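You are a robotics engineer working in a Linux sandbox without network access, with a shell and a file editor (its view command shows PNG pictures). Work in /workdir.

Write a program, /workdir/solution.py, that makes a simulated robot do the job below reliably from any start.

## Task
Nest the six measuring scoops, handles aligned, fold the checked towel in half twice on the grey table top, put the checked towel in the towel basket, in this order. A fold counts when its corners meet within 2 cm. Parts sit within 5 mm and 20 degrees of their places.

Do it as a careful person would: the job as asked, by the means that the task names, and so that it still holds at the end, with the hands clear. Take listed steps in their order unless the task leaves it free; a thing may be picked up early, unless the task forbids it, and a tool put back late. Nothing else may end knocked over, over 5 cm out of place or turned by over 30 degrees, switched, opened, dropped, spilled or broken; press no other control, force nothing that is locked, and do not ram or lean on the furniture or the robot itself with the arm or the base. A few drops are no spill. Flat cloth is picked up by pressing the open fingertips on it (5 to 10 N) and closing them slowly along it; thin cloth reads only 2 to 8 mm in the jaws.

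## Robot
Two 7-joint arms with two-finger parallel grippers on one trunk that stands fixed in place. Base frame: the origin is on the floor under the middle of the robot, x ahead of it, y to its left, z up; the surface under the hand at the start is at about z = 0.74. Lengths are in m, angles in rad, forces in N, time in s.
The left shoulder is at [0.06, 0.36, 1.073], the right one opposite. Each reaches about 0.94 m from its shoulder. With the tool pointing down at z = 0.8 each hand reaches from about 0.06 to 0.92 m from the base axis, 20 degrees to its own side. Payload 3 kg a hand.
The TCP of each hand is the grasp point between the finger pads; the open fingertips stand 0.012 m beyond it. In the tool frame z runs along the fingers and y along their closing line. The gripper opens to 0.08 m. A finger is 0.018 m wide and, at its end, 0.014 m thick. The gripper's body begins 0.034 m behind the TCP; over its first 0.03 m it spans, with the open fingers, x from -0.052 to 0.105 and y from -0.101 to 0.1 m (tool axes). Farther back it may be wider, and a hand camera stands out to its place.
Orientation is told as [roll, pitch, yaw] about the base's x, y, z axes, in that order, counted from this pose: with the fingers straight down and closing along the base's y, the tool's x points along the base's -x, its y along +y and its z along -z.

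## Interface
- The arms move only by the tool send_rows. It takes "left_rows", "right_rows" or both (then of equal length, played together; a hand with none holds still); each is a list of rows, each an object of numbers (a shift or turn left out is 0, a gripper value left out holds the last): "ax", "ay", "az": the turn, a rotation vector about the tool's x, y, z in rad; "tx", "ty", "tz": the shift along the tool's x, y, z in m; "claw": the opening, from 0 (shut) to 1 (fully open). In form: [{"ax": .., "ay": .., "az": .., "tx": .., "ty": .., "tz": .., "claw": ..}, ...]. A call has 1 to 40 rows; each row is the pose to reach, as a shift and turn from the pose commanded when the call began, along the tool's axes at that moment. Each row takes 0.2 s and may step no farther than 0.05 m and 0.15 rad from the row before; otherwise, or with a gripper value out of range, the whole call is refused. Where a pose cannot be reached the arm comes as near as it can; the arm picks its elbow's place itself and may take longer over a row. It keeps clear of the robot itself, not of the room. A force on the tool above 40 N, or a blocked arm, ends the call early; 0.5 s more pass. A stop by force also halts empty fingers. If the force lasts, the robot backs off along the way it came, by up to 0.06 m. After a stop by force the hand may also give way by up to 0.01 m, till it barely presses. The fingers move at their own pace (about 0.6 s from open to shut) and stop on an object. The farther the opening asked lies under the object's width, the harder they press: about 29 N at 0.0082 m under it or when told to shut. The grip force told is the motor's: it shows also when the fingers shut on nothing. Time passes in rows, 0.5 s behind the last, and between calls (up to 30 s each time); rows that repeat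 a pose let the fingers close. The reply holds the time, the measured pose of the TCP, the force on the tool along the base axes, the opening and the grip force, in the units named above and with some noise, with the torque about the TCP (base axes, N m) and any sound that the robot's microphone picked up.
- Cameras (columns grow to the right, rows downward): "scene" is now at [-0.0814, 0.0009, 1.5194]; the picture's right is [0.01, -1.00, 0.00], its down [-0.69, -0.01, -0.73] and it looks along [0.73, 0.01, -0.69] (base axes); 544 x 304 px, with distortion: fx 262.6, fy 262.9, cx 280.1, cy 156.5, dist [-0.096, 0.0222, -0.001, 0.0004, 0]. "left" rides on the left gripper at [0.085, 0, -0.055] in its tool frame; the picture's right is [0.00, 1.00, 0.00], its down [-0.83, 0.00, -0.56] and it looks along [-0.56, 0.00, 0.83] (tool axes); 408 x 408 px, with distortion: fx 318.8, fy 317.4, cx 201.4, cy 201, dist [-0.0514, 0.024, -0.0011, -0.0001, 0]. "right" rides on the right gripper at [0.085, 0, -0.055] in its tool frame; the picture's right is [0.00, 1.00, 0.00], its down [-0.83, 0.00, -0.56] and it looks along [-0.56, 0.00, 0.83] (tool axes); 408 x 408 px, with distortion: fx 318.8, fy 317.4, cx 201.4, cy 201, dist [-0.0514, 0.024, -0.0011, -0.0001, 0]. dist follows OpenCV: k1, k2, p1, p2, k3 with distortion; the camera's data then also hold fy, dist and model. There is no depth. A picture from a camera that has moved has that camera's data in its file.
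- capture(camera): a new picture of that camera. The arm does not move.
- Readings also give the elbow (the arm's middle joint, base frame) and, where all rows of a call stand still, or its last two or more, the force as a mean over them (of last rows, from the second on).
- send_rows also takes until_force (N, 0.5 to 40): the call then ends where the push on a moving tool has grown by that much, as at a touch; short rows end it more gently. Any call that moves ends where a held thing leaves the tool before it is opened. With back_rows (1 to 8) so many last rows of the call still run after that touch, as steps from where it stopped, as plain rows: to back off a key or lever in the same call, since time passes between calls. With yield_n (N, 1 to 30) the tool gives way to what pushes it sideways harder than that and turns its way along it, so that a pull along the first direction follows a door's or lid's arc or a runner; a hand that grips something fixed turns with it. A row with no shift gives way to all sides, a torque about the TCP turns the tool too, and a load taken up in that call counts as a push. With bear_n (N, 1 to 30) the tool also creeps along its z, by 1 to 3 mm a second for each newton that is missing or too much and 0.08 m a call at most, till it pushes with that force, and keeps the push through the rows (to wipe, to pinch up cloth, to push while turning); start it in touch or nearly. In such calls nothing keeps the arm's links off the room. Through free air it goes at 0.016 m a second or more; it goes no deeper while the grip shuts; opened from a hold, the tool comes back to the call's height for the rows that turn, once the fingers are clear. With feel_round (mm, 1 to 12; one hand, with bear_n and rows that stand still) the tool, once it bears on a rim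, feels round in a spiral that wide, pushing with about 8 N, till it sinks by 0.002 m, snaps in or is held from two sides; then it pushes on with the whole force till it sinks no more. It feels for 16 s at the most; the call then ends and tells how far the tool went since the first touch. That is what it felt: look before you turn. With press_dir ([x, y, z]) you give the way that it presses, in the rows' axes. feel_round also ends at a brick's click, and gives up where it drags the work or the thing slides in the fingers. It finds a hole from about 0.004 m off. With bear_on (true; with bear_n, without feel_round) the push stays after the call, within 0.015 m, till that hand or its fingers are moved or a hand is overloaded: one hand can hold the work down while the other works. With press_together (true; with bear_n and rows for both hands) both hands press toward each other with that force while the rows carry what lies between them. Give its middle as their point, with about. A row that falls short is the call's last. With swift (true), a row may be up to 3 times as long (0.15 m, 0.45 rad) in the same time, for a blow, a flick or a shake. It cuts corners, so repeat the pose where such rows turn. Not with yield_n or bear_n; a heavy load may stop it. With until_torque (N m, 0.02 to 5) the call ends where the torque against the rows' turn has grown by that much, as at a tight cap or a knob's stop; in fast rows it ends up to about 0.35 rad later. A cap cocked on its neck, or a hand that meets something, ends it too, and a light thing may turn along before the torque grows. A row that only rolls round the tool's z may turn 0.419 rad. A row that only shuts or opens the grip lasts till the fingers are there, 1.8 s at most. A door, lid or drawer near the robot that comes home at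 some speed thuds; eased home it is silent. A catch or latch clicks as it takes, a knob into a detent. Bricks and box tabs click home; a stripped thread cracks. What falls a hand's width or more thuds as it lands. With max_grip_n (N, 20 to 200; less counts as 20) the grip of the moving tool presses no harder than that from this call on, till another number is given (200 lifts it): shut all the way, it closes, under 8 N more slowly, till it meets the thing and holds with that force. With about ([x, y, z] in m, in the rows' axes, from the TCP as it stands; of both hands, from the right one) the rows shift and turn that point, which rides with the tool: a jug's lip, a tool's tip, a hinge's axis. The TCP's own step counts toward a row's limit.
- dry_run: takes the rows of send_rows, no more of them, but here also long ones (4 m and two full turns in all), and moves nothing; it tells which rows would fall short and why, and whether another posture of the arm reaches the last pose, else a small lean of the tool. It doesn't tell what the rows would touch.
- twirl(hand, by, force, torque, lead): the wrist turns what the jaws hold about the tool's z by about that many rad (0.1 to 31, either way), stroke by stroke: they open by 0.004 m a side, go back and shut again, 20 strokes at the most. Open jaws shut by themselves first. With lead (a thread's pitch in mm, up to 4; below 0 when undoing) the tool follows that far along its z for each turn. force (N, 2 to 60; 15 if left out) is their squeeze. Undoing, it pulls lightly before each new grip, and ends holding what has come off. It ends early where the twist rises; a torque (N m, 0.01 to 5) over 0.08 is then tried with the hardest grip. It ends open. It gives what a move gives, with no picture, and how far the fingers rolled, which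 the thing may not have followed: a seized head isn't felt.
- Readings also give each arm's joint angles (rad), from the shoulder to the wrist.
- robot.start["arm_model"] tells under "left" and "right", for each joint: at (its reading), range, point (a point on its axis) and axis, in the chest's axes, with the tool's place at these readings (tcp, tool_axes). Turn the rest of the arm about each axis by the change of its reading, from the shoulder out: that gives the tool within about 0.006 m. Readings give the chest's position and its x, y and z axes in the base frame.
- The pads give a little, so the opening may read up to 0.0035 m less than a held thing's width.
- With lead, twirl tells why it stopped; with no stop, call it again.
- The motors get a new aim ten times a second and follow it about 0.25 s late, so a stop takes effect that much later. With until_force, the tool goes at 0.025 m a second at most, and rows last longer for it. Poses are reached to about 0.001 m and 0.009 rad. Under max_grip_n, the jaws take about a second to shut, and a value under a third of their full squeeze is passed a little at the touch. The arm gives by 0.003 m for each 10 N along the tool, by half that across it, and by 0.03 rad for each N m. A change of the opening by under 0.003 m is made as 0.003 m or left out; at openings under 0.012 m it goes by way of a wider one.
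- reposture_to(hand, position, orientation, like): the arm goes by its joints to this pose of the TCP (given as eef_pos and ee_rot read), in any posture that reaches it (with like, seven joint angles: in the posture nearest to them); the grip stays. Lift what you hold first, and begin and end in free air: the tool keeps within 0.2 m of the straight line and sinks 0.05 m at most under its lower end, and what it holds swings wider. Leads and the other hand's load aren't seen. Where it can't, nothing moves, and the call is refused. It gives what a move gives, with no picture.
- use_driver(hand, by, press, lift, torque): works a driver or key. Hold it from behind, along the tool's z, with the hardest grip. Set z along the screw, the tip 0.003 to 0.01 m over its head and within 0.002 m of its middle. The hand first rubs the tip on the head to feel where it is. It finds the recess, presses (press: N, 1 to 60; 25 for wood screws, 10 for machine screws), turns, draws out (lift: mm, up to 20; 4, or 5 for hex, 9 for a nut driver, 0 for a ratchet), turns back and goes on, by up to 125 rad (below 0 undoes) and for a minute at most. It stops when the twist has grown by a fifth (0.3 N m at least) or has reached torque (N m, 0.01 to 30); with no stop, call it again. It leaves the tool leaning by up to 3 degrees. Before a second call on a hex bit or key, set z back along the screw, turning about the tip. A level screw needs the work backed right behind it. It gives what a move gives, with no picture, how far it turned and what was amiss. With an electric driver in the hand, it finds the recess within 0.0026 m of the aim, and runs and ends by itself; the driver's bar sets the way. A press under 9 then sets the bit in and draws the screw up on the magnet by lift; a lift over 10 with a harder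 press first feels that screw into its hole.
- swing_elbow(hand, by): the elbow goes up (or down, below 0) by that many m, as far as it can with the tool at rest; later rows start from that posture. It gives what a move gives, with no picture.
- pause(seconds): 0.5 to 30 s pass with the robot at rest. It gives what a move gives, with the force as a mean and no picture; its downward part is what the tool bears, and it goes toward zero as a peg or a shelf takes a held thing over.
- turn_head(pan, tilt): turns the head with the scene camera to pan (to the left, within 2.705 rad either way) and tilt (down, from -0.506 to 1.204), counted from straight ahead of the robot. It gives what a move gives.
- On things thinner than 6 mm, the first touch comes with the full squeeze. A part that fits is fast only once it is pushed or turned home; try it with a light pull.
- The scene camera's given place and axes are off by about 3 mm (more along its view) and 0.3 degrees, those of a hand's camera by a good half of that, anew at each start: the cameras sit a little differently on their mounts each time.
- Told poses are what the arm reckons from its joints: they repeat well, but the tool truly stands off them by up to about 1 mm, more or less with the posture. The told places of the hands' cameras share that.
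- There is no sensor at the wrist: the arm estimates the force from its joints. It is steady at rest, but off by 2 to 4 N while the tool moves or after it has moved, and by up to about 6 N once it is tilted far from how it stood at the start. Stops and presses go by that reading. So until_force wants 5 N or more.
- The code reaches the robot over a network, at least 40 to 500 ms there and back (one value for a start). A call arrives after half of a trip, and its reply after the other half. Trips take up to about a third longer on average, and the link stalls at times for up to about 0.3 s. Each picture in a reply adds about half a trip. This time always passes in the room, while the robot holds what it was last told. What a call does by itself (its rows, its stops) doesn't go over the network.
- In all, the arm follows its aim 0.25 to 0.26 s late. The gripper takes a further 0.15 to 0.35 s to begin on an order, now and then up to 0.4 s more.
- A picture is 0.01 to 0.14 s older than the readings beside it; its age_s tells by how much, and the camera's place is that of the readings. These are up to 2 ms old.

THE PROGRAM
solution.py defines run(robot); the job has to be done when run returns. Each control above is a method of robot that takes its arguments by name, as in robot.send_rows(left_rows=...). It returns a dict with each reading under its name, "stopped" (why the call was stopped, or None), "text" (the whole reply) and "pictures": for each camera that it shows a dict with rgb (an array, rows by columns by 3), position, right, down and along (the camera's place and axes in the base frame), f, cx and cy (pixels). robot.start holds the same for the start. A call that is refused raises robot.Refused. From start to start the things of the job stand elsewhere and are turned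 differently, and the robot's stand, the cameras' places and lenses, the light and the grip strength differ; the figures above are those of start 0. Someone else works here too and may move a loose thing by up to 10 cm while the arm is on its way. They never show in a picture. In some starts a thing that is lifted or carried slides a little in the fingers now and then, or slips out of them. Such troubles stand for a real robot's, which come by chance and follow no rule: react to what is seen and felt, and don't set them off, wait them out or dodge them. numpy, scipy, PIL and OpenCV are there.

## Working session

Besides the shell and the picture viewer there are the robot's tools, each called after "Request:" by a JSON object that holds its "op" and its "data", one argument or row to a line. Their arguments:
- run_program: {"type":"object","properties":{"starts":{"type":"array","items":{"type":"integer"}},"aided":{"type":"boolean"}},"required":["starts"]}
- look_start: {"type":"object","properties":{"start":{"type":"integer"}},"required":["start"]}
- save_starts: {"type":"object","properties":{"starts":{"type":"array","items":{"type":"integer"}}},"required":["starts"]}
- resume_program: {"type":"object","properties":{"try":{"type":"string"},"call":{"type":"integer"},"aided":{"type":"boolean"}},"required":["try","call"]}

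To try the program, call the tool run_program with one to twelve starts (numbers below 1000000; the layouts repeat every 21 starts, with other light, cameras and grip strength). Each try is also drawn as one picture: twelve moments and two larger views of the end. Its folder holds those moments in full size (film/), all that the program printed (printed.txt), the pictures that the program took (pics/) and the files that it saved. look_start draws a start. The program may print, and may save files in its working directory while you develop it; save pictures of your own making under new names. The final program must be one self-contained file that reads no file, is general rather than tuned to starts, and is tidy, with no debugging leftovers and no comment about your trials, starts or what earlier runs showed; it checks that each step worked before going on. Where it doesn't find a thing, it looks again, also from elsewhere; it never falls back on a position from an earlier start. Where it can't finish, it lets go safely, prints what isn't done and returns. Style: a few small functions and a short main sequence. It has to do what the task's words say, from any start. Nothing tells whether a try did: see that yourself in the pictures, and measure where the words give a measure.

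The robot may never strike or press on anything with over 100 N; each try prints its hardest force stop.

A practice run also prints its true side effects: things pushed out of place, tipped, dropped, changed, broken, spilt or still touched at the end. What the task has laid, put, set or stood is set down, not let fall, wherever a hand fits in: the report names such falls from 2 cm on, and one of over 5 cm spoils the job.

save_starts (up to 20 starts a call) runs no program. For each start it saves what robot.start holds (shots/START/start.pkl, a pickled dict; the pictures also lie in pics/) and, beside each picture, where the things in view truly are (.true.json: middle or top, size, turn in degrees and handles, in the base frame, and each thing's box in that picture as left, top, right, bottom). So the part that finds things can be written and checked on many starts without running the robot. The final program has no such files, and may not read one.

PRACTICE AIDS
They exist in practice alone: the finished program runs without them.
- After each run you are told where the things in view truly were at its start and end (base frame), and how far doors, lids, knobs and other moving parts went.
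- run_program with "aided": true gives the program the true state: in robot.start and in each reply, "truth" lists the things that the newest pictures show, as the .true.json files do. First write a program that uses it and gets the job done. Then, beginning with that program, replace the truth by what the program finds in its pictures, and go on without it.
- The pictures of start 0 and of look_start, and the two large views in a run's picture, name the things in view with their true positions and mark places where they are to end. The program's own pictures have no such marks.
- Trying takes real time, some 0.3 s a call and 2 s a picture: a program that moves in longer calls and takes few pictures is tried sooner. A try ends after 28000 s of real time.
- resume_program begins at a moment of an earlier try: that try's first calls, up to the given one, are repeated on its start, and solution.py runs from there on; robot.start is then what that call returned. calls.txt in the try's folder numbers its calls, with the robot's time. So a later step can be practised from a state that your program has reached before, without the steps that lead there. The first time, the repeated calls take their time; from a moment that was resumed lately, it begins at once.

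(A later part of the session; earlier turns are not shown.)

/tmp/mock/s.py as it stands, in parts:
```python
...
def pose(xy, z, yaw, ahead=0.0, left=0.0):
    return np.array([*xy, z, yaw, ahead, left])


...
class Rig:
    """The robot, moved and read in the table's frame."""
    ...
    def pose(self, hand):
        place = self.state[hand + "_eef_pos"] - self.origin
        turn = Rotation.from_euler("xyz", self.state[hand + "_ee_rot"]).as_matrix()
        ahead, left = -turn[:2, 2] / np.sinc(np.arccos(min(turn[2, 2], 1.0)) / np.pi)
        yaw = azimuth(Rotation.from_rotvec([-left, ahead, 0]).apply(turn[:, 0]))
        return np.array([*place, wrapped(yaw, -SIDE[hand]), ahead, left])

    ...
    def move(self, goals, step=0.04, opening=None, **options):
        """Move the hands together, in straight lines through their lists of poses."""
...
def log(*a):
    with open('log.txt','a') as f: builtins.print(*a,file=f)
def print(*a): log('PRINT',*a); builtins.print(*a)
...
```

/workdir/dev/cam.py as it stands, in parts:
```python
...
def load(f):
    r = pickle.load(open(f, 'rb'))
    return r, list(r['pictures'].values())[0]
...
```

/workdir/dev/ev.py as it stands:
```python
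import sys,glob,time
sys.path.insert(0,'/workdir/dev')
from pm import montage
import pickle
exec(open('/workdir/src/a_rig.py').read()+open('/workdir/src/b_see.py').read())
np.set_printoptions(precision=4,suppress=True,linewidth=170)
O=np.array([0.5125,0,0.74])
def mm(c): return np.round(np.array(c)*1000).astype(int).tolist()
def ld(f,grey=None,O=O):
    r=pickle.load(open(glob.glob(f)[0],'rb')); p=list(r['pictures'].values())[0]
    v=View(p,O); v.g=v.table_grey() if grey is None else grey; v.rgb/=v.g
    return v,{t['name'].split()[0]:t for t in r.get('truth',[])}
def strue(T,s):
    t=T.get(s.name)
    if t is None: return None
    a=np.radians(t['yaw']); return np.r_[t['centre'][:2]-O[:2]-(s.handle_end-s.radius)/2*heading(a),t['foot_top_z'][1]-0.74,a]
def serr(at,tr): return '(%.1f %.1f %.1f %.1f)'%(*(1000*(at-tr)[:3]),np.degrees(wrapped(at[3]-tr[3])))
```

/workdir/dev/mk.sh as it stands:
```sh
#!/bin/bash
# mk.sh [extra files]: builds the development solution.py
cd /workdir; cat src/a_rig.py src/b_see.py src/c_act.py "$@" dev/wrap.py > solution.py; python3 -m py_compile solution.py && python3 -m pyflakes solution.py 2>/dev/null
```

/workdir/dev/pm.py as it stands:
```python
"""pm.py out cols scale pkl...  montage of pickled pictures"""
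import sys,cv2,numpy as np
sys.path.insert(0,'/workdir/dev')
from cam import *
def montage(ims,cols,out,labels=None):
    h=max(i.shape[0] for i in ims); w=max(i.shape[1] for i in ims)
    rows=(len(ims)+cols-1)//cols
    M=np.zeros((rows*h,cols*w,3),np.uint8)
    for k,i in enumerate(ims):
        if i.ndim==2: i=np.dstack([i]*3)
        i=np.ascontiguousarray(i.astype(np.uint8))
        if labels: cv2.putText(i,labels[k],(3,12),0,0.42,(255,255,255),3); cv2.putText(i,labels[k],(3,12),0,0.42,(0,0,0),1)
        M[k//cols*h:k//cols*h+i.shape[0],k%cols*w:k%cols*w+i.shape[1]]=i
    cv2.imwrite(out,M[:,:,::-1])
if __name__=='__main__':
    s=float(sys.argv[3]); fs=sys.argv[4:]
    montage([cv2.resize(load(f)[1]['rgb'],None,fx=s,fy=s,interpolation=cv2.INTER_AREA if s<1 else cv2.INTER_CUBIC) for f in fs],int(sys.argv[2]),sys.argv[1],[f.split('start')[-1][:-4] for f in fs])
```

```bash
cd /workdir && grep -n -A40 "NESTED True 4" runs/036_start9/log.txt | head -70; grep add_scoop runs/036_start9/arm.txt | tail -30 | cut -c1-170; grep -n -A40 "NESTED True 4" runs/036_start10/log.txt | head -30
```

```text
26:  NESTED True 4 [(1, 1, 4, 2), (0, 1, 8, 4), (1, -1, 11, 5), (0, 1, 15, 11)]
27-    fit 16 add_scoop blue [77, 457, 58] -91 q0.82 err [2, 4, 5] -1 tilt 0
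28-  STOP 78 nest_scoops>add_scoop>lower stopped in row 5 (left hand): the force on the tool changed by as much as was asked; the c
29-PRINT Trying to nest the blue scoop: the fingers met something.
30-    fit 17 find_nest teal [114, 317, 55] 97 q0.72 err [3, 5, 1] 7 tilt 0
31-    fit 17 is_nested blue [114, 317, 72] 90 q0.00 err [42, -136, 19] 180 tilt 0
32-  NESTED False 5 [(1, 1, 4, 2), (0, 1, 8, 4), (1, -1, 11, 5), (0, 1, 15, 11), (-39, 140, -1, -180)]
33-    fit 18 add_scoop blue [74, 456, 57] -90 q0.79 err [2, 3, 4] -0 tilt 0
34-  STOP 88 nest_scoops>add_scoop>lower stopped in row 5 (left hand): the force on the tool changed by as much as was asked; the c
35-PRINT Trying to nest the blue scoop: the fingers met something.
36-    fit 19 find_nest teal [113, 317, 55] 95 q0.71 err [2, 5, 1] 5 tilt 0
37-    fit 19 is_nested blue [113, 317, 72] 90 q0.00 err [44, -135, 19] 179 tilt 0
38-  NESTED False 5 [(1, 1, 4, 2), (0, 1, 8, 4), (1, -1, 11, 5), (0, 1, 15, 11), (-42, 139, -1, -179)]
39-    fit 20 add_scoop blue [71, 456, 58] -90 q0.78 err [2, 4, 5] -1 tilt 0
40-  STOP 98 nest_scoops>add_scoop>lower stopped in row 5 (left hand): the force on the tool changed by as much as was asked; the c
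41-PRINT Trying to nest the blue scoop: the fingers met something.
42-    fit 21 find_nest teal [113, 317, 55] 95 q0.70 err [2, 5, 1] 5 tilt 0
43-    fit 21 is_nested blue [113, 317, 72] 90 q0.00 err [45, -135, 19] 179 tilt 0
44-  NESTED False 5 [(1, 1, 4, 2), (0, 1, 8, 4), (1, -1, 11, 5), (0, 1, 15, 11), (-43, 139, -1, -179)]
45-    fit 22 add_scoop blue [70, 456, 58] -90 q0.81 err [2, 4, 5] -1 tilt 0
46-  STOP 108 nest_scoops>add_scoop>lower stopped in row 5 (left hand): the force on the tool changed by as much as was asked; the c
47-PRINT Trying to nest the blue scoop: the fingers met something.
48-    fit 23 find_nest teal [114, 317, 55] 104 q0.71 err [3, 5, 1] 14 tilt 0
49-    fit 23 is_nested blue [114, 317, 72] 90 q0.00 err [48, -135, 19] 180 tilt 0
50-  NESTED False 5 [(1, 1, 4, 2), (0, 1, 8, 4), (1, -1, 11, 5), (0, 1, 15, 11), (-45, 139, -1, -180)]
51-PRINT Not done: nesting the scoops (could not nest the blue scoop).
52-  flat 25 t=170 towel_in [[3, 213], [33, -203], [346, -192], [321, 226]] [318, 418, 313, 419] true [[3, 217, 1], [32, -205, 1], [348, -193, 1], [318, 229, 2]] top 0.743
53-  flat 26 t=173 basket_in [[72, -267], [72, -511], [346, -512], [347, -267]] [275, 244, 274, 245] 
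54-  flat 27 t=198 towel_in [[-12, 209], [-12, -207], [300, -220], [306, 200]] [318, 416, 312, 420] true [[-11, 213, -2], [-14, -209, -1], [302, -221, 1], [304, 202, 2]] top 0.742
55-  corner 28 left [-14, 210] expected [-12, 209] [[-11, 213, -2], [-14, -209, -1], [302, -221, 1], [304, 202, 2]]
56-  corner 29 right [-14, -208] expected [-12, -207] [[-11, 213, -2], [-14, -209, -1], [302, -221, 1], [304, 202, 2]]
57-  widths [0.002, 0.002]
58-DONE grip_flap call 135 t=217  w 0.002 0.002
59-  widths [0.002, 0.002]
60-  widths [0.002, 0.002]
61-  corner 30 left [197, 198] expected [193, 200] [[111, 207, 73], [110, -210, 79], [196, -225, 1], [194, 199, 2]]
62-  corner 31 right [193, -224] expected [193, -220] [[111, 207, 73], [110, -210, 79], [196, -225, 1], [194, 199, 2]]
63-  widths [0.002, 0.002]
64-DONE fold_first call 143 t=230  w 0.0484 0.0478
65-  flat 32 t=242 towel_in [[45, -228], [197, -226], [194, 199], [41, 188]] [416, 152, 425, 153] true [[196, 202, 3], [196, -218, 3], [198, -227, 1], [194, 195, 1]] top 0.757
66-  flat 33 t=256 towel_in [[23, 74], [26, -79], [429, -65], [428, 84]] [405, 153, 403, 150] true [[456, -69, 3], [38, -78, 3], [28, -80, 1], [448, -68, 1]] top 0.757
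70 107.5 nest_scoops>add_scoop [0.646, 0.313, 0.862] [0.05, -0.01, 1.57] 0.014 [-0.5, -0.6, -0.6] [0.26, 0.31, 1.32] [0.513, -0.3, 1.039] [-0.0, 0.0, -3.14] 0.08 [0.1, 1.
71 108.8 nest_scoops>add_scoop [0.646, 0.313, 0.862] [0.05, -0.0, 1.57] 0.0202 [-0.3, -0.8, -0.5] [0.26, 0.31, 1.32] [0.513, -0.3, 1.039] [-0.0, 0.0, 3.14] 0.08 [0.0, 1.4
74 115.7 nest_scoops>add_scoop>find_pile [0.571, 0.454, 0.876] [0.05, -0.0, -1.55] 0.0202 [0.3, -0.4, -0.1] [0.21, 0.39, 1.36] [0.513, -0.3, 1.039] [-0.0, 0.0, 3.14] 0.08
76 117.3 nest_scoops>add_scoop [0.575, 0.458, 0.819] [0.05, 0.01, -1.59] 0.0202 [-0.9, 1.0, 1.3] [0.25, 0.4, 1.34] [0.513, -0.3, 1.04] [-0.0, 0.0, -3.14] 0.08 [-1.0, 2.1,
77 118.3 nest_scoops>add_scoop>lower [0.575, 0.458, 0.819] [0.05, 0.0, -1.59] 0.0202 [-0.5, 0.9, 1.2] [0.25, 0.4, 1.34] [0.513, -0.3, 1.039] [-0.0, 0.0, 3.14] 0.08 [-0.7,
78 120.0 nest_scoops>add_scoop>lower [0.575, 0.457, 0.804] [0.06, -0.0, -1.59] 0.0202 [0.0, 0.1, 0.1] [0.26, 0.41, 1.33] [0.513, -0.3, 1.039] [-0.0, 0.0, 3.14] 0.08 [-0.6
79 121.2 nest_scoops>add_scoop [0.575, 0.458, 0.804] [0.06, -0.0, -1.59] 0.014 [0.2, -0.3, 0.3] [0.26, 0.41, 1.33] [0.513, -0.3, 1.039] [-0.0, 0.0, 3.14] 0.08 [-0.4, 2.0,
80 122.5 nest_scoops>add_scoop [0.575, 0.457, 0.844] [0.06, -0.0, -1.59] 0.014 [0.8, 0.6, -1.1] [0.23, 0.4, 1.35] [0.513, -0.3, 1.039] [-0.0, 0.0, 3.14] 0.08 [0.0, 1.8, 0
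81 123.7 nest_scoops>add_scoop [0.575, 0.457, 0.844] [0.06, -0.0, -1.59] 0.02 [0.6, 0.5, -1.2] [0.23, 0.4, 1.35] [0.513, -0.3, 1.039] [-0.0, 0.0, 3.14] 0.08 [-0.1, 1.8, 0
84 127.8 nest_scoops>add_scoop>find_pile [0.576, 0.457, 0.875] [0.05, -0.0, -1.59] 0.02 [-0.5, -0.4, 0.5] [0.21, 0.4, 1.36] [0.513, -0.3, 1.039] [-0.0, 0.0, 3.14] 0.08 [1
86 129.4 nest_scoops>add_scoop [0.573, 0.456, 0.818] [0.05, 0.01, -1.57] 0.02 [-1.2, -0.8, 1.8] [0.25, 0.41, 1.34] [0.513, -0.3, 1.039] [-0.0, 0.0, 3.14] 0.08 [1.3, 0.8, 
87 130.5 nest_scoops>add_scoop>lower [0.572, 0.457, 0.818] [0.05, -0.0, -1.57] 0.02 [0.3, -0.1, 1.9] [0.24, 0.41, 1.34] [0.513, -0.3, 1.039] [-0.0, 0.0, 3.14] 0.08 [1.4, 
88 132.2 nest_scoops>add_scoop>lower [0.572, 0.457, 0.804] [0.05, -0.0, -1.57] 0.0202 [0.3, 0.3, 2.6] [0.26, 0.41, 1.33] [0.513, -0.3, 1.039] [-0.0, 0.0, 3.14] 0.08 [1.1,
89 133.5 nest_scoops>add_scoop [0.572, 0.456, 0.804] [0.05, -0.0, -1.57] 0.014 [0.3, 0.4, 1.4] [0.25, 0.41, 1.33] [0.513, -0.3, 1.039] [-0.0, 0.0, 3.14] 0.08 [1.2, 0.6, 1
90 134.7 nest_scoops>add_scoop [0.572, 0.456, 0.844] [0.05, -0.0, -1.57] 0.014 [-0.9, 0.1, -0.9] [0.23, 0.4, 1.35] [0.513, -0.3, 1.039] [-0.0, 0.0, 3.14] 0.08 [1.3, 0.7, 
91 136.0 nest_scoops>add_scoop [0.572, 0.456, 0.844] [0.05, -0.0, -1.57] 0.0202 [-0.9, 0.0, -0.6] [0.23, 0.4, 1.35] [0.513, -0.3, 1.039] [-0.0, 0.0, 3.14] 0.08 [1.3, 0.7,
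94 140.1 nest_scoops>add_scoop>find_pile [0.572, 0.456, 0.875] [0.05, -0.0, -1.58] 0.0202 [0.4, -1.0, 0.8] [0.21, 0.4, 1.36] [0.513, -0.3, 1.039] [-0.0, 0.0, 3.14] 0.08 [
96 141.7 nest_scoops>add_scoop [0.569, 0.456, 0.819] [0.05, -0.0, -1.56] 0.0202 [-1.3, 0.3, 1.1] [0.24, 0.41, 1.34] [0.513, -0.3, 1.04] [-0.0, 0.0, -3.14] 0.08 [-0.1, -0.
97 142.7 nest_scoops>add_scoop>lower [0.57, 0.456, 0.818] [0.05, -0.0, -1.57] 0.0202 [-0.5, 0.4, 0.0] [0.24, 0.41, 1.34] [0.513, -0.3, 1.039] [-0.0, 0.0, -3.14] 0.08 [-0.
98 144.4 nest_scoops>add_scoop>lower [0.57, 0.457, 0.804] [0.05, -0.0, -1.57] 0.0202 [1.0, 0.3, 2.4] [0.25, 0.41, 1.33] [0.513, -0.3, 1.04] [-0.0, 0.0, 3.14] 0.08 [-0.3, 
99 145.4 nest_scoops>add_scoop [0.569, 0.456, 0.804] [0.05, -0.0, -1.57] 0.014 [0.8, 0.1, 2.1] [0.25, 0.41, 1.33] [0.513, -0.3, 1.039] [-0.0, 0.0, 3.14] 0.08 [-0.3, 0.0, 
100 146.6 nest_scoops>add_scoop [0.569, 0.456, 0.844] [0.05, -0.0, -1.57] 0.014 [-0.7, -0.2, -1.1] [0.23, 0.4, 1.35] [0.513, -0.3, 1.039] [-0.0, 0.0, -3.14] 0.08 [-0.1, 0
101 147.7 nest_scoops>add_scoop [0.569, 0.456, 0.845] [0.05, -0.0, -1.56] 0.0202 [-0.3, 0.3, -0.3] [0.23, 0.4, 1.35] [0.513, -0.3, 1.039] [-0.0, 0.0, 3.14] 0.08 [-0.3, 0.
104 151.8 nest_scoops>add_scoop>find_pile [0.571, 0.456, 0.876] [0.05, -0.0, -1.57] 0.0202 [0.5, -0.2, -0.4] [0.21, 0.4, 1.36] [0.513, -0.3, 1.039] [-0.0, 0.0, 3.14] 0.08
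106 153.4 nest_scoops>add_scoop [0.568, 0.456, 0.819] [0.05, -0.0, -1.57] 0.0202 [-0.5, -0.4, 0.7] [0.24, 0.41, 1.34] [0.513, -0.3, 1.04] [-0.0, 0.0, -3.14] 0.08 [-0.4, 0
107 154.4 nest_scoops>add_scoop>lower [0.568, 0.456, 0.819] [0.05, 0.01, -1.56] 0.0202 [0.3, 0.8, 0.6] [0.24, 0.41, 1.34] [0.513, -0.3, 1.039] [-0.0, 0.0, -3.14] 0.08 [-0
108 156.1 nest_scoops>add_scoop>lower [0.568, 0.456, 0.804] [0.05, -0.0, -1.56] 0.0202 [-0.1, 0.5, 2.4] [0.25, 0.41, 1.33] [0.513, -0.3, 1.039] [-0.0, 0.0, 3.14] 0.08 [0.
109 157.3 nest_scoops>add_scoop [0.568, 0.456, 0.804] [0.05, -0.0, -1.57] 0.0142 [0.7, 0.0, 2.8] [0.25, 0.41, 1.33] [0.513, -0.3, 1.039] [-0.0, 0.0, 3.14] 0.08 [0.2, 0.7,
110 158.6 nest_scoops>add_scoop [0.568, 0.456, 0.843] [0.05, -0.0, -1.57] 0.014 [-0.1, 0.1, -1.3] [0.23, 0.4, 1.35] [0.513, -0.3, 1.039] [-0.0, 0.0, 3.14] 0.08 [0.1, 0.8,
111 159.9 nest_scoops>add_scoop [0.568, 0.456, 0.844] [0.05, -0.0, -1.57] 0.0202 [-0.4, 0.0, -1.6] [0.23, 0.4, 1.35] [0.513, -0.3, 1.039] [-0.0, 0.0, 3.14] 0.08 [0.0, 0.8
26:  NESTED True 4 [(-1, 4, 4, 0), (1, 2, 8, 1), (0, 2, 11, 1), (-1, 2, 15, 12)]
27-    fit 16 add_scoop blue [78, 354, 53] -90 q0.83 err [2, 1, 0] -0 tilt 0
28-    fit 17 insert teal [111, 213, 53] 102 q0.76 err [-1, 1, -1] 12 tilt 0
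29-    fit 17 insert blue [111, 217, 131] 91 q0.83 err [-1, 3, -1] -1 tilt 0
30-  STOP 84 nest_scoops>add_scoop>insert>lower stopped in row 5 (left hand): the force on the tool changed by as much as was asked; the c
31-PRINT Trying to nest the blue scoop: it does not go in.
32-    fit 18 find_nest teal [114, 214, 52] 97 q0.64 err [2, 1, -2] 7 tilt 0
33-    fit 18 is_nested blue [114, 214, 72] 90 q0.00 err [35, -139, 19] 179 tilt 0
34-  NESTED False 5 [(-1, 3, 4, 0), (1, 1, 8, 1), (0, 2, 11, 1), (0, 2, 15, 9), (-33, 139, -1, -179)]
35-    fit 19 add_scoop blue [81, 354, 52] -89 q0.84 err [2, 1, -1] 0 tilt 0
36-    fit 20 insert teal [111, 214, 53] 98 q0.76 err [-1, 0, -1] 8 tilt 0
37-    fit 20 insert blue [114, 215, 131] 90 q0.83 err [-2, 2, -1] -0 tilt 0
38-    fit 21 find_nest teal [111, 213, 53] 96 q0.76 err [-1, 0, -1] 6 tilt 0
39-    fit 21 is_nested blue [110, 212, 72] 90 q0.97 err [0, 1, -1] 0 tilt 0
40-  NESTED True 5 [(-1, 3, 4, 0), (1, 1, 8, 1), (0, 2, 11, 1), (-1, -1, 15, 7), (-2, -3, 19, 0)]
41-    fit 22 find_nest teal [111, 214, 53] 95 q0.75 err [-1, 0, -1] 5 tilt 0
42-  fan [1.66 0.4 ]
43-  NESTED fan 5 [(-1, 3, 4, 0), (1, 1, 8, 1), (0, 2, 11, 1), (-1, -1, 15, 7), (-2, -3, 19, 0)]
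44-DONE nest_scoops call 109 t=194  w 0.0203 0.0799
45-  flat 24 t=203 towel_in [[9, 89], [38, -329], [352, -319], [327, 100]] [318, 420, 314, 420] true [[8, 94, 1], [37, -329, 1], [353, -317, 1], [324, 105, 2]] top 0.743
46-  flat 25 t=207 basket_in [[72, -368], [72, -612], [346, -612], [347, -368]] [275, 244, 274, 244] 
47-  flat 26 t=232 towel_in [[-13, 107], [-7, -313], [307, -320], [305, 100]] [318, 420, 314, 420] true [[-12, 111, -3], [-8, -312, 1], [308, -318, 1], [302, 105, 2]] top 0.743
48-  flat 27 t=257 towel_in [[-12, 108], [-9, -311], [305, -320], [305, 100]] [317, 419, 314, 420] true [[-13, 112, -4], [-10, -310, 1], [306, -319, 1], [302, 105, 2]] top 0.743
49-  corner 28 left [-14, 110] expected [-12, 108] [[-13, 112, -4], [-10, -310, 1], [306, -319, 1], [302, 105, 2]]
50-  corner 29 right [-10, -312] expected [-9, -311] [[-13, 112, -4], [-10, -310, 1], [306, -319, 1], [302, 105, 2]]
51-  widths [0.0019, 0.0016]
52-DONE grip_flap call 138 t=278  w 0.0019 0.0016
53-  widths [0.0019, 0.0016]
54-  widths [0.0019, 0.0016]
55-  corner 30 left [196, 106] expected [193, 100] [[110, 108, 75], [110, -310, 73], [211, -316, 1], [194, 108, 2]]
```

```bash
cd /workdir && for s in 1 2 4 10 11 7; do echo == $s; grep -B3 -A1 "is_folded_twice>park_left" runs/036_start$s/arm.txt | sed 's/\] \[\([-0-9.]*, [-0-9.]*, [-0-9.]*\)\] \[\([-0-9.]*, [-0-9.]*, [-0-9.]*\)\] \[/] \1 \2 [/' | cut -c1-150; done; cat dev/e20.py; sed -n 145,153p runs/036_start2/calls.txt | cut -c1-200
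```

```text
== 1
148 320.4 fold_second>fold_over [0.717, 0.021, 0.783] [-0.36, -0.15, -1.54] 0.0475 [-0.9, 1.6, 0.4] 0.38, 0.28, 1.08 0.716, -0.106, 0.782 [0.36, -0.14
149 322.1 fold_second>fold_over>withdraw [0.717, 0.021, 0.833] [-0.35, -0.15, -1.54] 0.0475 [-0.7, 1.1, 1.4] 0.38, 0.28, 1.11 0.716, -0.106, 0.833 [0.
150 323.7 fold_second>fold_over>withdraw [0.657, 0.051, 0.924] [-0.35, -0.15, -1.54] 0.0475 [-0.5, 0.9, 1.4] 0.35, 0.37, 1.21 0.656, -0.136, 0.923 [0.
151 328.2 is_folded_twice>park_left [0.615, 0.28, 0.98] [0.0, 0.0, 0.5] 0.0475 [-0.5, -0.8, 0.0] 0.19, 0.38, 1.37 0.656, -0.137, 0.922 [0.35, -0.14, 1
152 332.7 is_folded_twice>find_flat>survey [0.616, 0.279, 0.98] [0.0, 0.0, 0.5] 0.0475 [1.2, 1.3, 0.8] 0.19, 0.38, 1.37 0.584, -0.039, 1.147 [0.0, 0.5
== 2
148 290.4 fold_second>fold_over [0.718, 0.011, 0.783] [-0.36, -0.15, -1.55] 0.0477 [-0.7, 0.9, 0.4] 0.37, 0.26, 1.05 0.721, -0.116, 0.783 [0.36, -0.14
149 291.9 fold_second>fold_over>withdraw [0.719, 0.012, 0.833] [-0.36, -0.15, -1.55] 0.0477 [0.0, 0.2, 1.8] 0.37, 0.27, 1.08 0.72, -0.115, 0.833 [0.36
150 293.4 fold_second>fold_over>withdraw [0.658, 0.041, 0.923] [-0.36, -0.15, -1.55] 0.0477 [-0.9, 0.0, 0.9] 0.37, 0.38, 1.18 0.661, -0.146, 0.923 [0.
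151 296.3 is_folded_twice>park_left [0.638, 0.155, 0.951] [-0.16, 0.11, -0.57] 0.0477 [0.9, -1.0, 1.2] 0.3, 0.45, 1.27 0.66, -0.145, 0.922 [0.36, -0.1
== 4
148 292.9 fold_second>fold_over [0.719, 0.018, 0.784] [-0.36, -0.15, -1.54] 0.0484 [-0.1, -0.4, 1.9] 0.37, 0.27, 1.07 0.719, -0.109, 0.784 [0.35, -0.1
149 294.2 fold_second>fold_over>withdraw [0.719, 0.018, 0.833] [-0.36, -0.15, -1.54] 0.0484 [1.3, 0.5, 0.1] 0.37, 0.28, 1.1 0.719, -0.109, 0.833 [0.35
150 296.2 fold_second>fold_over>withdraw [0.658, 0.048, 0.923] [-0.36, -0.15, -1.54] 0.0484 [2.1, -0.4, 1.1] 0.36, 0.36, 1.21 0.659, -0.139, 0.923 [0.
151 300.5 is_folded_twice>park_left [0.613, 0.282, 0.981] [-0.0, -0.0, 0.5] 0.0484 [0.7, -0.6, 0.2] 0.19, 0.37, 1.37 0.659, -0.139, 0.922 [0.35, -0.15
152 304.8 is_folded_twice>find_flat>survey [0.612, 0.281, 0.981] [-0.0, -0.0, 0.5] 0.0484 [2.3, 0.7, 0.4] 0.19, 0.37, 1.37 0.583, -0.037, 1.147 [0.0, 
== 10
173 361.1 fold_second>fold_over [0.72, 0.019, 0.783] [-0.35, -0.15, -1.54] 0.0475 [2.0, -2.8, 1.1] 0.37, 0.27, 1.07 0.72, -0.108, 0.783 [0.36, -0.15, 
174 362.4 fold_second>fold_over>withdraw [0.721, 0.019, 0.834] [-0.35, -0.15, -1.54] 0.0475 [0.9, -0.8, -0.5] 0.37, 0.27, 1.1 0.721, -0.109, 0.834 [0.
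175 364.5 fold_second>fold_over>withdraw [0.661, 0.048, 0.924] [-0.35, -0.15, -1.54] 0.0475 [1.3, 1.1, -1.6] 0.35, 0.35, 1.22 0.66, -0.139, 0.923 [0.3
176 369.1 is_folded_twice>park_left [0.613, 0.279, 0.98] [-0.0, -0.0, 0.5] 0.0475 [1.9, -1.9, -0.4] 0.19, 0.36, 1.37 0.66, -0.138, 0.923 [0.36, -0.15,
177 373.4 is_folded_twice>find_flat>survey [0.614, 0.279, 0.98] [0.0, -0.0, 0.5] 0.0475 [0.4, 0.0, -0.1] 0.19, 0.36, 1.37 0.583, -0.043, 1.147 [0.0, 0
== 11
146 291.8 fold_second>fold_over [0.725, 0.018, 0.782] [-0.35, -0.14, -1.54] 0.0476 [0.6, 0.1, -0.7] 0.36, 0.24, 1.04 0.726, -0.112, 0.783 [0.36, -0.14
147 293.3 fold_second>fold_over>withdraw [0.725, 0.018, 0.832] [-0.35, -0.14, -1.54] 0.0476 [0.8, -0.3, -0.7] 0.37, 0.27, 1.08 0.726, -0.111, 0.833 [0
148 295.5 fold_second>fold_over>withdraw [0.666, 0.046, 0.923] [-0.35, -0.15, -1.54] 0.0476 [-0.3, -0.5, -0.2] 0.37, 0.37, 1.19 0.666, -0.141, 0.922 [
149 299.9 is_folded_twice>park_left [0.613, 0.285, 0.98] [0.0, -0.0, 0.5] 0.0476 [-0.1, -0.4, -0.9] 0.19, 0.4, 1.37 0.666, -0.141, 0.922 [0.36, -0.14,
150 304.2 is_folded_twice>find_flat>survey [0.614, 0.285, 0.98] [0.0, -0.0, 0.5] 0.0476 [0.3, 0.6, 0.0] 0.19, 0.4, 1.37 0.584, -0.035, 1.148 [0.0, 0.5
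== 7
150 279.4 fold_second>fold_over [0.705, 0.059, 0.782] [-0.36, -0.14, -1.55] 0.0477 [0.2, -1.6, -1.4] 0.38, 0.31, 1.12 0.706, -0.069, 0.783 [0.35, -0.1
151 280.7 fold_second>fold_over>withdraw [0.706, 0.058, 0.832] [-0.36, -0.14, -1.55] 0.0477 [1.2, -0.1, -1.2] 0.37, 0.32, 1.15 0.706, -0.069, 0.832 [0
152 282.7 fold_second>fold_over>withdraw [0.646, 0.089, 0.922] [-0.36, -0.14, -1.55] 0.0477 [-0.2, -0.6, -1.1] 0.33, 0.37, 1.25 0.648, -0.099, 0.923 [
153 286.9 is_folded_twice>park_left [0.612, 0.43, 0.98] [0.0, -0.0, 0.51] 0.0477 [1.2, -1.1, -2.3] 0.18, 0.39, 1.38 0.648, -0.099, 0.922 [0.35, -0.15,
154 291.2 is_folded_twice>find_flat>survey [0.612, 0.43, 0.979] [0.0, -0.0, 0.5] 0.0477 [0.6, -0.2, -1.5] 0.18, 0.39, 1.38 0.583, 0.005, 1.148 [0.0, 0
exec(open('/workdir/dev/ev.py').read())
import re,collections
res=collections.defaultdict(list)
for d in sorted(glob.glob('/workdir/runs/%s_*'%sys.argv[1])):
    g=None; level=1
    for l in open(d+'/log.txt'):
        w=l.split()
        if w[0]=='NESTED' and w[1]!='fan': level=int(w[2])+(w[1]=='True')
        if w[0]!='fit' or w[2]=='align_handles': continue
        key=(int(w[1]),w[2],w[3])
        if key==g: continue
        g=key; n,who,name=key
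        r=pickle.load(open(glob.glob(d+'/v%02d*'%n)[0],'rb')); v,T=ld(d+'/v%02d*'%n,r['grey'].get('left'))
        s=[s for s in SCOOPS if s.name==name][0]; tr=strue(T,s)
        if tr is None: continue
        pile=[s]; held=(); wall=CUP_HEIGHT
        if name=='teal': pile=SCOOPS[:level+(who=='find_nest' and n>2)]; held=[SCOOPS[min(level,5)]] if who=='insert' else ()
        if who=='is_nested': wall=NEST_STEP
        at,q=scoop_fit(v,pile,tr+[.002,-.002,0,.03],held,wall)
        gs=scoop_guess(v,pile) if who in('add_scoop','find_nest') else tr
        ge=[99,99] if gs is None else [distance(gs[:2],tr[:2])*1000,abs(np.degrees(wrapped(gs[3]-tr[3])))*(len(pile)==1)]
        res[(who,name,level if name=='teal' else 0)].append([q,*ge,*(at-tr)[:3]*1000,np.degrees(wrapped(at[3]-tr[3]))])
        if max(ge)>12: print(d[-2:],key,np.round(ge))
for k,v in sorted(res.items()):
    v=np.array(v); print(k,len(v),'q %.2f..%.2f'%(v[:,0].min(),np.median(v[:,0])),'guess',v[:,1:3].max(0).round(),'mean',v[:,3:].mean(0).round(1),'sd',v[:,3:].std(0).round(1))
145 283.9 s send_rows
146 284.2 s capture
147 287.6 s send_rows
148 290.4 s send_rows
149 291.9 s send_rows
150 293.4 s send_rows
151 296.3 s send_rows
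```

View /workdir/runs/036_start2/film.png

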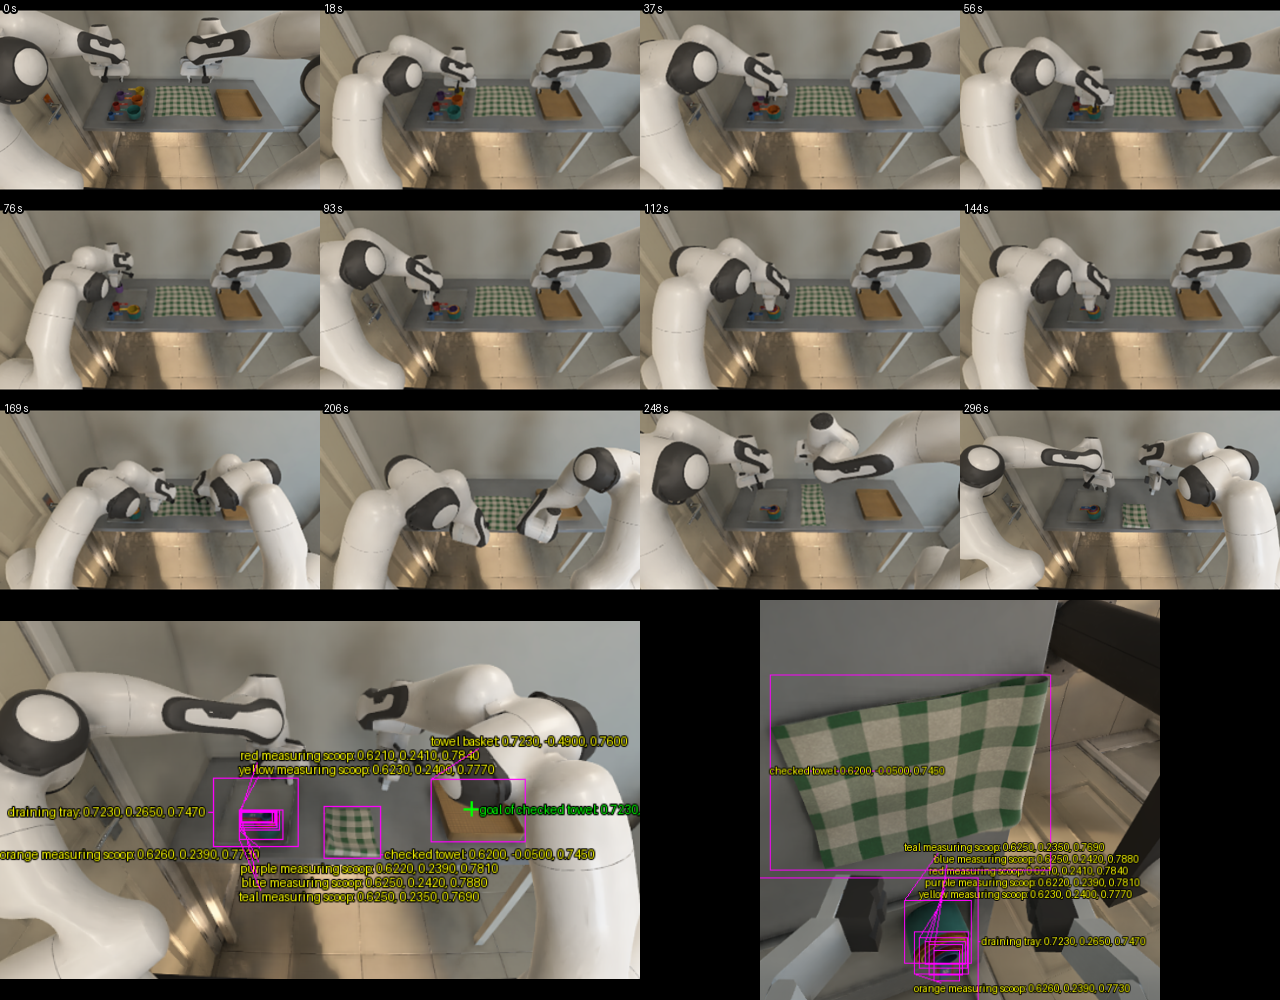

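```bash
cd /workdir && cat > dev/x6.py <<'EOF'

def run(robot):
    rig = Rig(robot); rig.origin[0] = 0.5125
    def el(tag): log(tag, 't=%.1f' % rig.state['clock'], rig.pose('left').round(3), rig.state['left_elbow'], rig.state['left_joint angles'])
    def swing(by):
        try:
            rig.state = robot.swing_elbow(hand='left', by=by); log(rig.state['text'][:300])
        except robot.Refused as e:
            log('refused', e)
        el('swing')
    el('start')
    swing(0.3)
    swing(0.3)
    here = rig.pose('left'); parked = pose((0.1, 0.28), 0.24, 0.5)
    for p in np.linspace(here, parked, 7)[1:]:
        rig.move({'left': [p]}); el('park')
    swing(0.3)
    for yaw in (-1.57, -1.95, 1.57):
        rig.move({'left': [pose((0.245, 0.335), 0.2, yaw)]}); el('purple')
        swing(0.3)
        rig.move({'left': [pose((0.245, 0.335), 0.12, yaw)]}); el('down')
        rig.move({'left': [pose((0.1, 0.25), 0.2, 0)]}); el('back')
EOF
dev/mk.sh dev/x6.py
```

```text
(no output)
```

Request:
{"op": "resume_program", "data": {
  "try": "036_start2",
  "call": 150,
  "aided": true
}}

```text
start 2: the program ran to its end; ended at 335 s after 21 calls; force stops 0; side effects: none; picture: runs/037_start2/film.png
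truly, at the start (base frame, m): orange measuring scoop middle [0.735, 0.231, 0.769], turned 90.0 degrees; yellow measuring scoop middle [0.835, 0.226, 0.769], turned 90.0 degrees; purple measuring scoop middle [0.785, 0.308, 0.769], turned -90.0 degrees; red measuring scoop middle [0.677, 0.312, 0.769], turned -90.0 degrees; blue measuring scoop middle [0.589, 0.323, 0.768], turned -90.0 degrees; checked towel middle [0.782, -0.121, 0.741], its own corners [[0.616, 0.095, 0.741], [0.626, -0.328, 0.741], [0.942, -0.331, 0.741], [0.932, 0.092, 0.742]], 100% lying open; grey table top top [0.78, -0.11, 0.74], turned -90.0 degrees; towel basket top [0.723, -0.49, 0.744], turned -90.0 degrees; teal measuring scoop middle [0.625, 0.235, 0.769], turned 90.0 degrees; draining tray middle [0.723, 0.265, 0.747], turned -90.0 degrees; door lever middle [0.389, 0.572, 1.021], turned to -0.0 degrees (shut 0.0, open 40.0)
truly, at the end (base frame, m): orange measuring scoop middle [0.626, 0.239, 0.773], turned 89.0 degrees; yellow measuring scoop middle [0.623, 0.24, 0.777], turned 91.0 degrees; purple measuring scoop middle [0.622, 0.239, 0.781], turned 92.0 degrees; red measuring scoop middle [0.621, 0.241, 0.784], turned 92.0 degrees; blue measuring scoop middle [0.625, 0.242, 0.788], turned 88.0 degrees; checked towel middle [0.62, -0.05, 0.745], its own corners [[0.724, -0.118, 0.741], [0.722, -0.126, 0.743], [0.729, -0.126, 0.744], [0.715, -0.12, 0.741]], 27% lying open; grey table top top [0.78, -0.11, 0.74], turned -90.0 degrees; towel basket top [0.723, -0.49, 0.744], turned -90.0 degrees; teal measuring scoop middle [0.625, 0.235, 0.769], turned 90.0 degrees; draining tray middle [0.723, 0.265, 0.747], turned -90.0 degrees; towel basket middle [0.723, -0.49, 0.76],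 turned -90.0 degrees; door lever middle [0.389, 0.572, 1.021], turned to -0.0 degrees (shut 0.0, open 40.0)
truly, parts that move: door lever turns from 0 (shut) to 40 (open) degrees: -0 at the start, -0 to -0 on the way, -0 at the end
```

```bash
cd /workdir && cat runs/037_start2/log.txt | cut -c1-220 | grep -v "^left_\|^right_\|^clock"
```

```text
start t=293.4 [ 0.146  0.042  0.183 -1.573 -0.356 -0.15 ] [0.3691, 0.3821, 1.1771] [-0.319, 1.138, 1.183, 1.339, -0.677, 1.461, -0.77]
  NOTE 1 swing left hand out of reach, approached as far as the arm can: row 1
swing t=295.4 [ 0.146  0.041  0.183 -1.573 -0.358 -0.149] [0.3251, 0.2909, 1.251] [0.141, 0.754, 0.377, 1.37, 0.035, 1.316, -1.131]
  NOTE 2 swing left hand out of reach, approached as far as the arm can: row 1
swing t=296.8 [ 0.146  0.041  0.183 -1.573 -0.356 -0.15 ] [0.31, 0.257, 1.256] [0.37, 0.721, 0.061, 1.363, 0.246, 1.335, -1.243]
park t=298.2 [ 0.138  0.08   0.193 -1.225 -0.295 -0.127] [0.287, 0.2671, 1.289] [0.394, 0.593, -0.016, 1.546, 0.248, 1.241, -0.955]
park t=299.5 [ 0.131  0.121  0.203 -0.879 -0.232 -0.097] [0.2641, 0.2761, 1.3139] [0.426, 0.487, -0.094, 1.698, 0.23, 1.159, -0.654]
park t=300.8 [ 0.123  0.161  0.211 -0.532 -0.178 -0.074] [0.2431, 0.2861, 1.333] [0.452, 0.396, -0.169, 1.822, 0.211, 1.087, -0.354]
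park t=302.2 [ 0.115  0.2    0.22  -0.197 -0.121 -0.052] [0.2221, 0.298, 1.3501] [0.478, 0.309, -0.239, 1.943, 0.18, 1.011, -0.056]
park t=303.5 [ 0.108  0.239  0.23   0.155 -0.062 -0.021] [0.2021, 0.311, 1.3631] [0.501, 0.227, -0.309, 2.046, 0.126, 0.939, 0.276]
park t=304.8 [ 0.1    0.28   0.24   0.501  0.004 -0.003] [0.181, 0.3269, 1.3739] [0.504, 0.147, -0.368, 2.143, 0.073, 0.859, 0.592]
  NOTE 9 swing left hand out of reach, approached as far as the arm can: row 1
swing t=305.9 [ 0.1    0.281  0.24   0.499  0.004 -0.003] [0.182, 0.3269, 1.374] [0.504, 0.147, -0.368, 2.143, 0.072, 0.859, 0.59]
purple t=309.8 [ 0.244  0.335  0.199 -1.567 -0.007  0.002] [0.3039, 0.3391, 1.289] [0.12, 0.593, -0.103, 1.56, 0.068, 0.998, -1.571]
  NOTE 11 swing left hand out of reach, approached as far as the arm can: row 1
swing t=310.9 [ 0.245  0.336  0.199 -1.572 -0.007  0.002] [0.3039, 0.3391, 1.289] [0.119, 0.593, -0.103, 1.562, 0.068, 0.995, -1.576]
down t=312.1 [ 0.245  0.334  0.12  -1.564  0.002  0.002] [0.3268, 0.3381, 1.26] [0.11, 0.709, -0.087, 1.59, 0.073, 0.845, -1.569]
back t=315.5 [ 0.101  0.251  0.2   -0.003  0.003 -0.004] [0.1999, 0.308, 1.363] [0.555, 0.229, -0.368, 2.155, 0.122, 0.773, 0.106]
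purple t=319.2 [ 0.244  0.335  0.2   -1.955 -0.001 -0.002] [0.3029, 0.3399, 1.29] [0.117, 0.588, -0.099, 1.571, 0.068, 0.988, -1.957]
  NOTE 15 swing left hand out of reach, approached as far as the arm can: row 1
swing t=320.3 [ 0.244  0.335  0.2   -1.95  -0.001 -0.002] [0.3031, 0.3391, 1.291] [0.119, 0.586, -0.101, 1.573, 0.068, 0.986, -1.953]
down t=321.6 [ 0.245  0.335  0.121 -1.95   0.001 -0.003] [0.327, 0.3391, 1.26] [0.105, 0.707, -0.082, 1.59, 0.073, 0.848, -1.955]
back t=325.5 [ 0.101  0.25   0.199  0.005 -0.002  0.007] [0.2011, 0.3021, 1.3621] [0.621, 0.241, -0.431, 2.145, 0.133, 0.784, 0.11]
purple t=328.8 [ 0.245  0.335  0.2    1.568 -0.007 -0.005] [0.3029, 0.2732, 1.2721] [0.536, 0.698, -0.635, 1.539, 0.457, 1.063, 1.351]
  NOTE 19 swing left hand out of reach, approached as far as the arm can: row 1
swing t=330.3 [ 0.245  0.334  0.2    1.563 -0.006 -0.004] [0.3039, 0.3209, 1.2871] [0.246, 0.607, -0.257, 1.557, 0.178, 1.004, 1.499]
down t=331.6 [0.245 0.335 0.12  1.573 0.007 0.004] [0.325, 0.3162, 1.2578] [0.239, 0.719, -0.241, 1.595, 0.206, 0.846, 1.492]
back t=334.9 [ 0.101  0.25   0.201 -0.007 -0.002 -0.003] [0.2062, 0.3329, 1.3639] [0.173, 0.216, 0.023, 2.149, -0.002, 0.778, 0.188]
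```

```bash
cd /workdir && cat dev/ev.py; cat > dev/e22.py <<'EOF'
"""fit errors in the tool frame, per start"""
import sys,re,glob,pickle,numpy as np
allr=[]
for run in sys.argv[1:]:
  for d in sorted(glob.glob('/workdir/runs/%s_start*'%run),key=lambda s:int(s.split('start')[1])):
    out=[]
    for l in open(d+'/log.txt'):
        m=re.match(r'\s+fit (\d+) (\w+) (\w+) \[.*?\] \S+ q(\S+) err (\[.*?\])',l)
        if not m or m.group(2) not in ('add_scoop','find_nest') or float(m.group(4))<0.5: continue
        n=int(m.group(1))
        if m.group(2)=='find_nest' and n>3: continue
        r=pickle.load(open(glob.glob(d+'/v%02d*'%n)[0],'rb')); yaw=r['left_ee_rot'][2]
        e=np.array(eval(m.group(5))); c,s=np.cos(yaw),np.sin(yaw)
        out.append([c*e[0]+s*e[1],-s*e[0]+c*e[1],e[2]])
    out=np.array(out); print(d.split('/')[-1],out.mean(0).round(1),out.std(0).round(1),np.round(out).astype(int).tolist()[:7]); allr.append(out.mean(0))
print(np.mean(allr,0),np.std(allr,0))
EOF
python3 dev/e22.py 032 036
```

```text
import sys,glob,time
sys.path.insert(0,'/workdir/dev')
from pm import montage
import pickle
exec(open('/workdir/src/a_rig.py').read()+open('/workdir/src/b_see.py').read())
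np.set_printoptions(precision=4,suppress=True,linewidth=170)
O=np.array([0.5125,0,0.74])
def mm(c): return np.round(np.array(c)*1000).astype(int).tolist()
def ld(f,grey=None,O=O):
    r=pickle.load(open(glob.glob(f)[0],'rb')); p=list(r['pictures'].values())[0]
    v=View(p,O); v.g=v.table_grey() if grey is None else grey; v.rgb/=v.g
    return v,{t['name'].split()[0]:t for t in r.get('truth',[])}
def strue(T,s):
    t=T.get(s.name)
    if t is None: return None
    a=np.radians(t['yaw']); return np.r_[t['centre'][:2]-O[:2]-(s.handle_end-s.radius)/2*heading(a),t['foot_top_z'][1]-0.74,a]
def serr(at,tr): return '(%.1f %.1f %.1f %.1f)'%(*(1000*(at-tr)[:3]),np.degrees(wrapped(at[3]-tr[3])))Traceback (most recent call last):
  File "/workdir/dev/e22.py", line 12, in <module>
    r=pickle.load(open(glob.glob(d+'/v%02d*'%n)[0],'rb')); yaw=r['left_ee_rot'][2]
                                                               ~^^^^^^^^^^^^^^^
KeyError: 'left_ee_rot'
```

```bash
cd /workdir && python3 - <<'EOF'
import pickle,glob
r=pickle.load(open(glob.glob('runs/036_start9/v16*')[0],'rb')); print(r.keys(), r['text'][:500]); print({k:v for k,v in r['pictures']['left'].items() if k!='rgb'})
EOF
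sed -i "s/yaw=r\['left_ee_rot'\]\[2\]/a=r['pictures']['left']['along']; yaw=np.arctan2(a[1],a[0])/" dev/e22.py; python3 dev/e22.py 032 036
```

```text
dict_keys(['stopped', 'text', 'taken', 'truth', 'pictures', 'origin', 'grey', 'where']) taken
{'position': array([0.5673, 0.5392, 0.9311]), 'right': array([0.9985, 0.0259, 0.0483]), 'down': array([-0.0057, -0.8273,  0.5619]), 'along': array([ 0.0546, -0.5612, -0.8259]), 'f': 318.8, 'cx': 201.4, 'cy': 201.0, 'fy': 317.4, 'dist': array([-0.0514,  0.024 , -0.0011, -0.0001,  0.    ]), 'model': 'radial', 'age_s': 0.044}
032_start62 [-2.8  0.5 -1.4] [0.9 0.5 0.7] [[-3, 0, -2], [-4, 0, -1], [-4, 0, -1], [-2, 1, -2], [-2, 1, -2], [-3, 0, 0], [-2, 0, -2]]
032_start64 [0.7 1.4 1.8] [1.3 1.4 0.9] [[0, 0, 1], [0, 0, 2], [-1, 0, 3], [2, 3, 1], [0, 3, 3], [2, 3, 1]]
032_start65 [ 0.8 -0.3 -0.8] [0.9 0.3 1.1] [[0, 0, -2], [0, -1, -1], [0, 0, 0], [2, 0, -2], [1, 0, 1], [2, 0, -1]]
032_start67 [ 1.7 -2.  -1.3] [0.9 1.4 0.7] [[1, -3, -2], [1, -3, -1], [1, -4, -1], [3, 0, -2], [1, -1, 0], [3, 0, -2]]
032_start68 [-0.2  1.4 -0.6] [0.8 0.7 0.7] [[0, 2, -2], [0, 1, -1], [-1, 2, 0], [-1, 2, 0], [-1, 2, 0], [1, 1, -1], [-1, 0, 0]]
032_start69 [-0.6  0.2 -2. ] [0.8 0.4 0.8] [[0, 0, -3], [0, 0, -2], [-1, 0, -2], [0, 1, -3], [-2, 0, -1], [-1, 0, -1]]
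032_start70 [ 1.4 -1.2 -2.3] [1.1 0.4 0.7] [[1, -1, -3], [1, -2, -2], [0, -1, -2], [3, -1, -3], [1, -1, -1], [3, -1, -3]]
032_start71 [ 0.8 -0.  -1.7] [0.7 0.8 0.7] [[2, 1, -2], [1, 1, -1], [1, 0, -1], [0, 0, -3], [0, -1, -1], [1, -1, -2]]
032_start72 [-0.8 -2.   1. ] [0.9 0.8 0.8] [[-1, -3, 0], [-1, -2, 1], [-2, -3, 2], [1, -1, 0], [-1, -2, 2], [0, -1, 1]]
032_start73 [-2.6  1.3  2. ] [0.9 0.6 0.8] [[-1, 2, 1], [-2, 1, 2], [-3, 2, 3], [-3, 1, 1], [-4, 1, 3], [-3, 0, 2]]
032_start74 [ 2.5 -3.2 -2.4] [0.9 0.2 0.7] [[3, -3, -3], [3, -3, -2], [3, -3, -3], [3, -3, -3], [2, -3, -2], [3, -4, -3], [1, -3, -1]]
032_start75 [-1.1 -1.1  2. ] [0.8 0.4 1. ] [[0, -1, 1], [-1, -2, 3], [-2, -1, 3], [0, -1, 1], [-2, -1, 3], [-1, -1, 1]]
036_start0 [-1.  -1.2  1. ] [0.7 0.4 0.8] [[0, -1, 0], [-1, -1, 1], [-1, -1, 2], [0, -1, 0], [-2, -2, 2], [-1, -2, 1]]
036_start1 [-2.2 -1.6 -2.7] [0.8 0.8 1. ] [[-2, -1, -4], [-2, -1, -3], [-3, -1, -3], [-3, -1, -2], [0, -2, -4], [-2, -3, -2], [-2, -3, -1]]
036_start2 [-0.  -0.2 -1.3] [0.8 0.4 0.7] [[0, 0, -2], [-1, 0, -1], [-1, 0, -1], [1, 0, -2], [0, -1, 0], [1, 0, -2]]
036_start3 [ 0.8 -0.8  0. ] [0.9 0.7 1. ] [[1, -1, -2], [0, -2, 0], [0, -1, 1], [2, 0, 0], [0, 0, 1], [2, 0, 0]]
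036_start4 [-0.8 -0.1  1.3] [0.9 0.4 0.9] [[-1, 0, 0], [-1, -1, 2], [-2, 0, 2], [1, 0, 0], [-1, 0, 2], [-1, 0, 2]]
036_start5 [ 0.2 -0.5 -2. ] [0.8 0.7 0.9] [[1, -1, -3], [0, -1, -2], [-1, -1, -1], [-1, -1, -1], [1, 1, -3], [0, 0, -1], [1, 0, -3]]
036_start6 [-3.2  1.4  3.8] [0.5 0.4 0.9] [[-3, 1, 3], [-3, 1, 4], [-4, 1, 5], [-3, 1, 3], [-4, 2, 5], [-3, 2, 3]]
036_start7 [-1.2 -0.5  0.1] [1.8 0.4 1.2] [[-3, -1, 0], [-3, -1, 1], [-3, -1, 2], [0, 0, 0], [0, 0, -1], [-1, -1, 1], [2, 0, -2]]
036_start8 [ 1.7 -2.2 -0.7] [1.1 1.2 1.1] [[2, -3, -2], [1, -3, 0], [0, -4, 0], [3, -1, -1], [2, -1, 1], [3, -1, -2]]
036_start9 [-2.9  2.7  4.2] [1.3 0.5 0.8] [[-1, 3, 3], [-1, 3, 4], [-2, 3, 5], [-3, 4, 3], [-5, 3, 4], [-4, 2, 5], [-3, 2, 4]]
036_start10 [-0.5  2.2 -0.1] [0.8 0.4 0.8] [[1, 2, -1], [0, 2, 0], [-1, 2, 1], [-1, 3, -1], [-2, 2, 1], [-1, 2, 0], [-1, 2, -1]]
036_start11 [-2.5  0.7  1.5] [1.  1.1 1.1] [[-2, 2, 0], [-3, 1, 3], [-4, 2, 2], [-1, 0, 0], [-3, -1, 2], [-2, -1, 2]]
[-0.49236247 -0.21362533 -0.02670304] [1.5900112  1.44901292 1.89898669]
```

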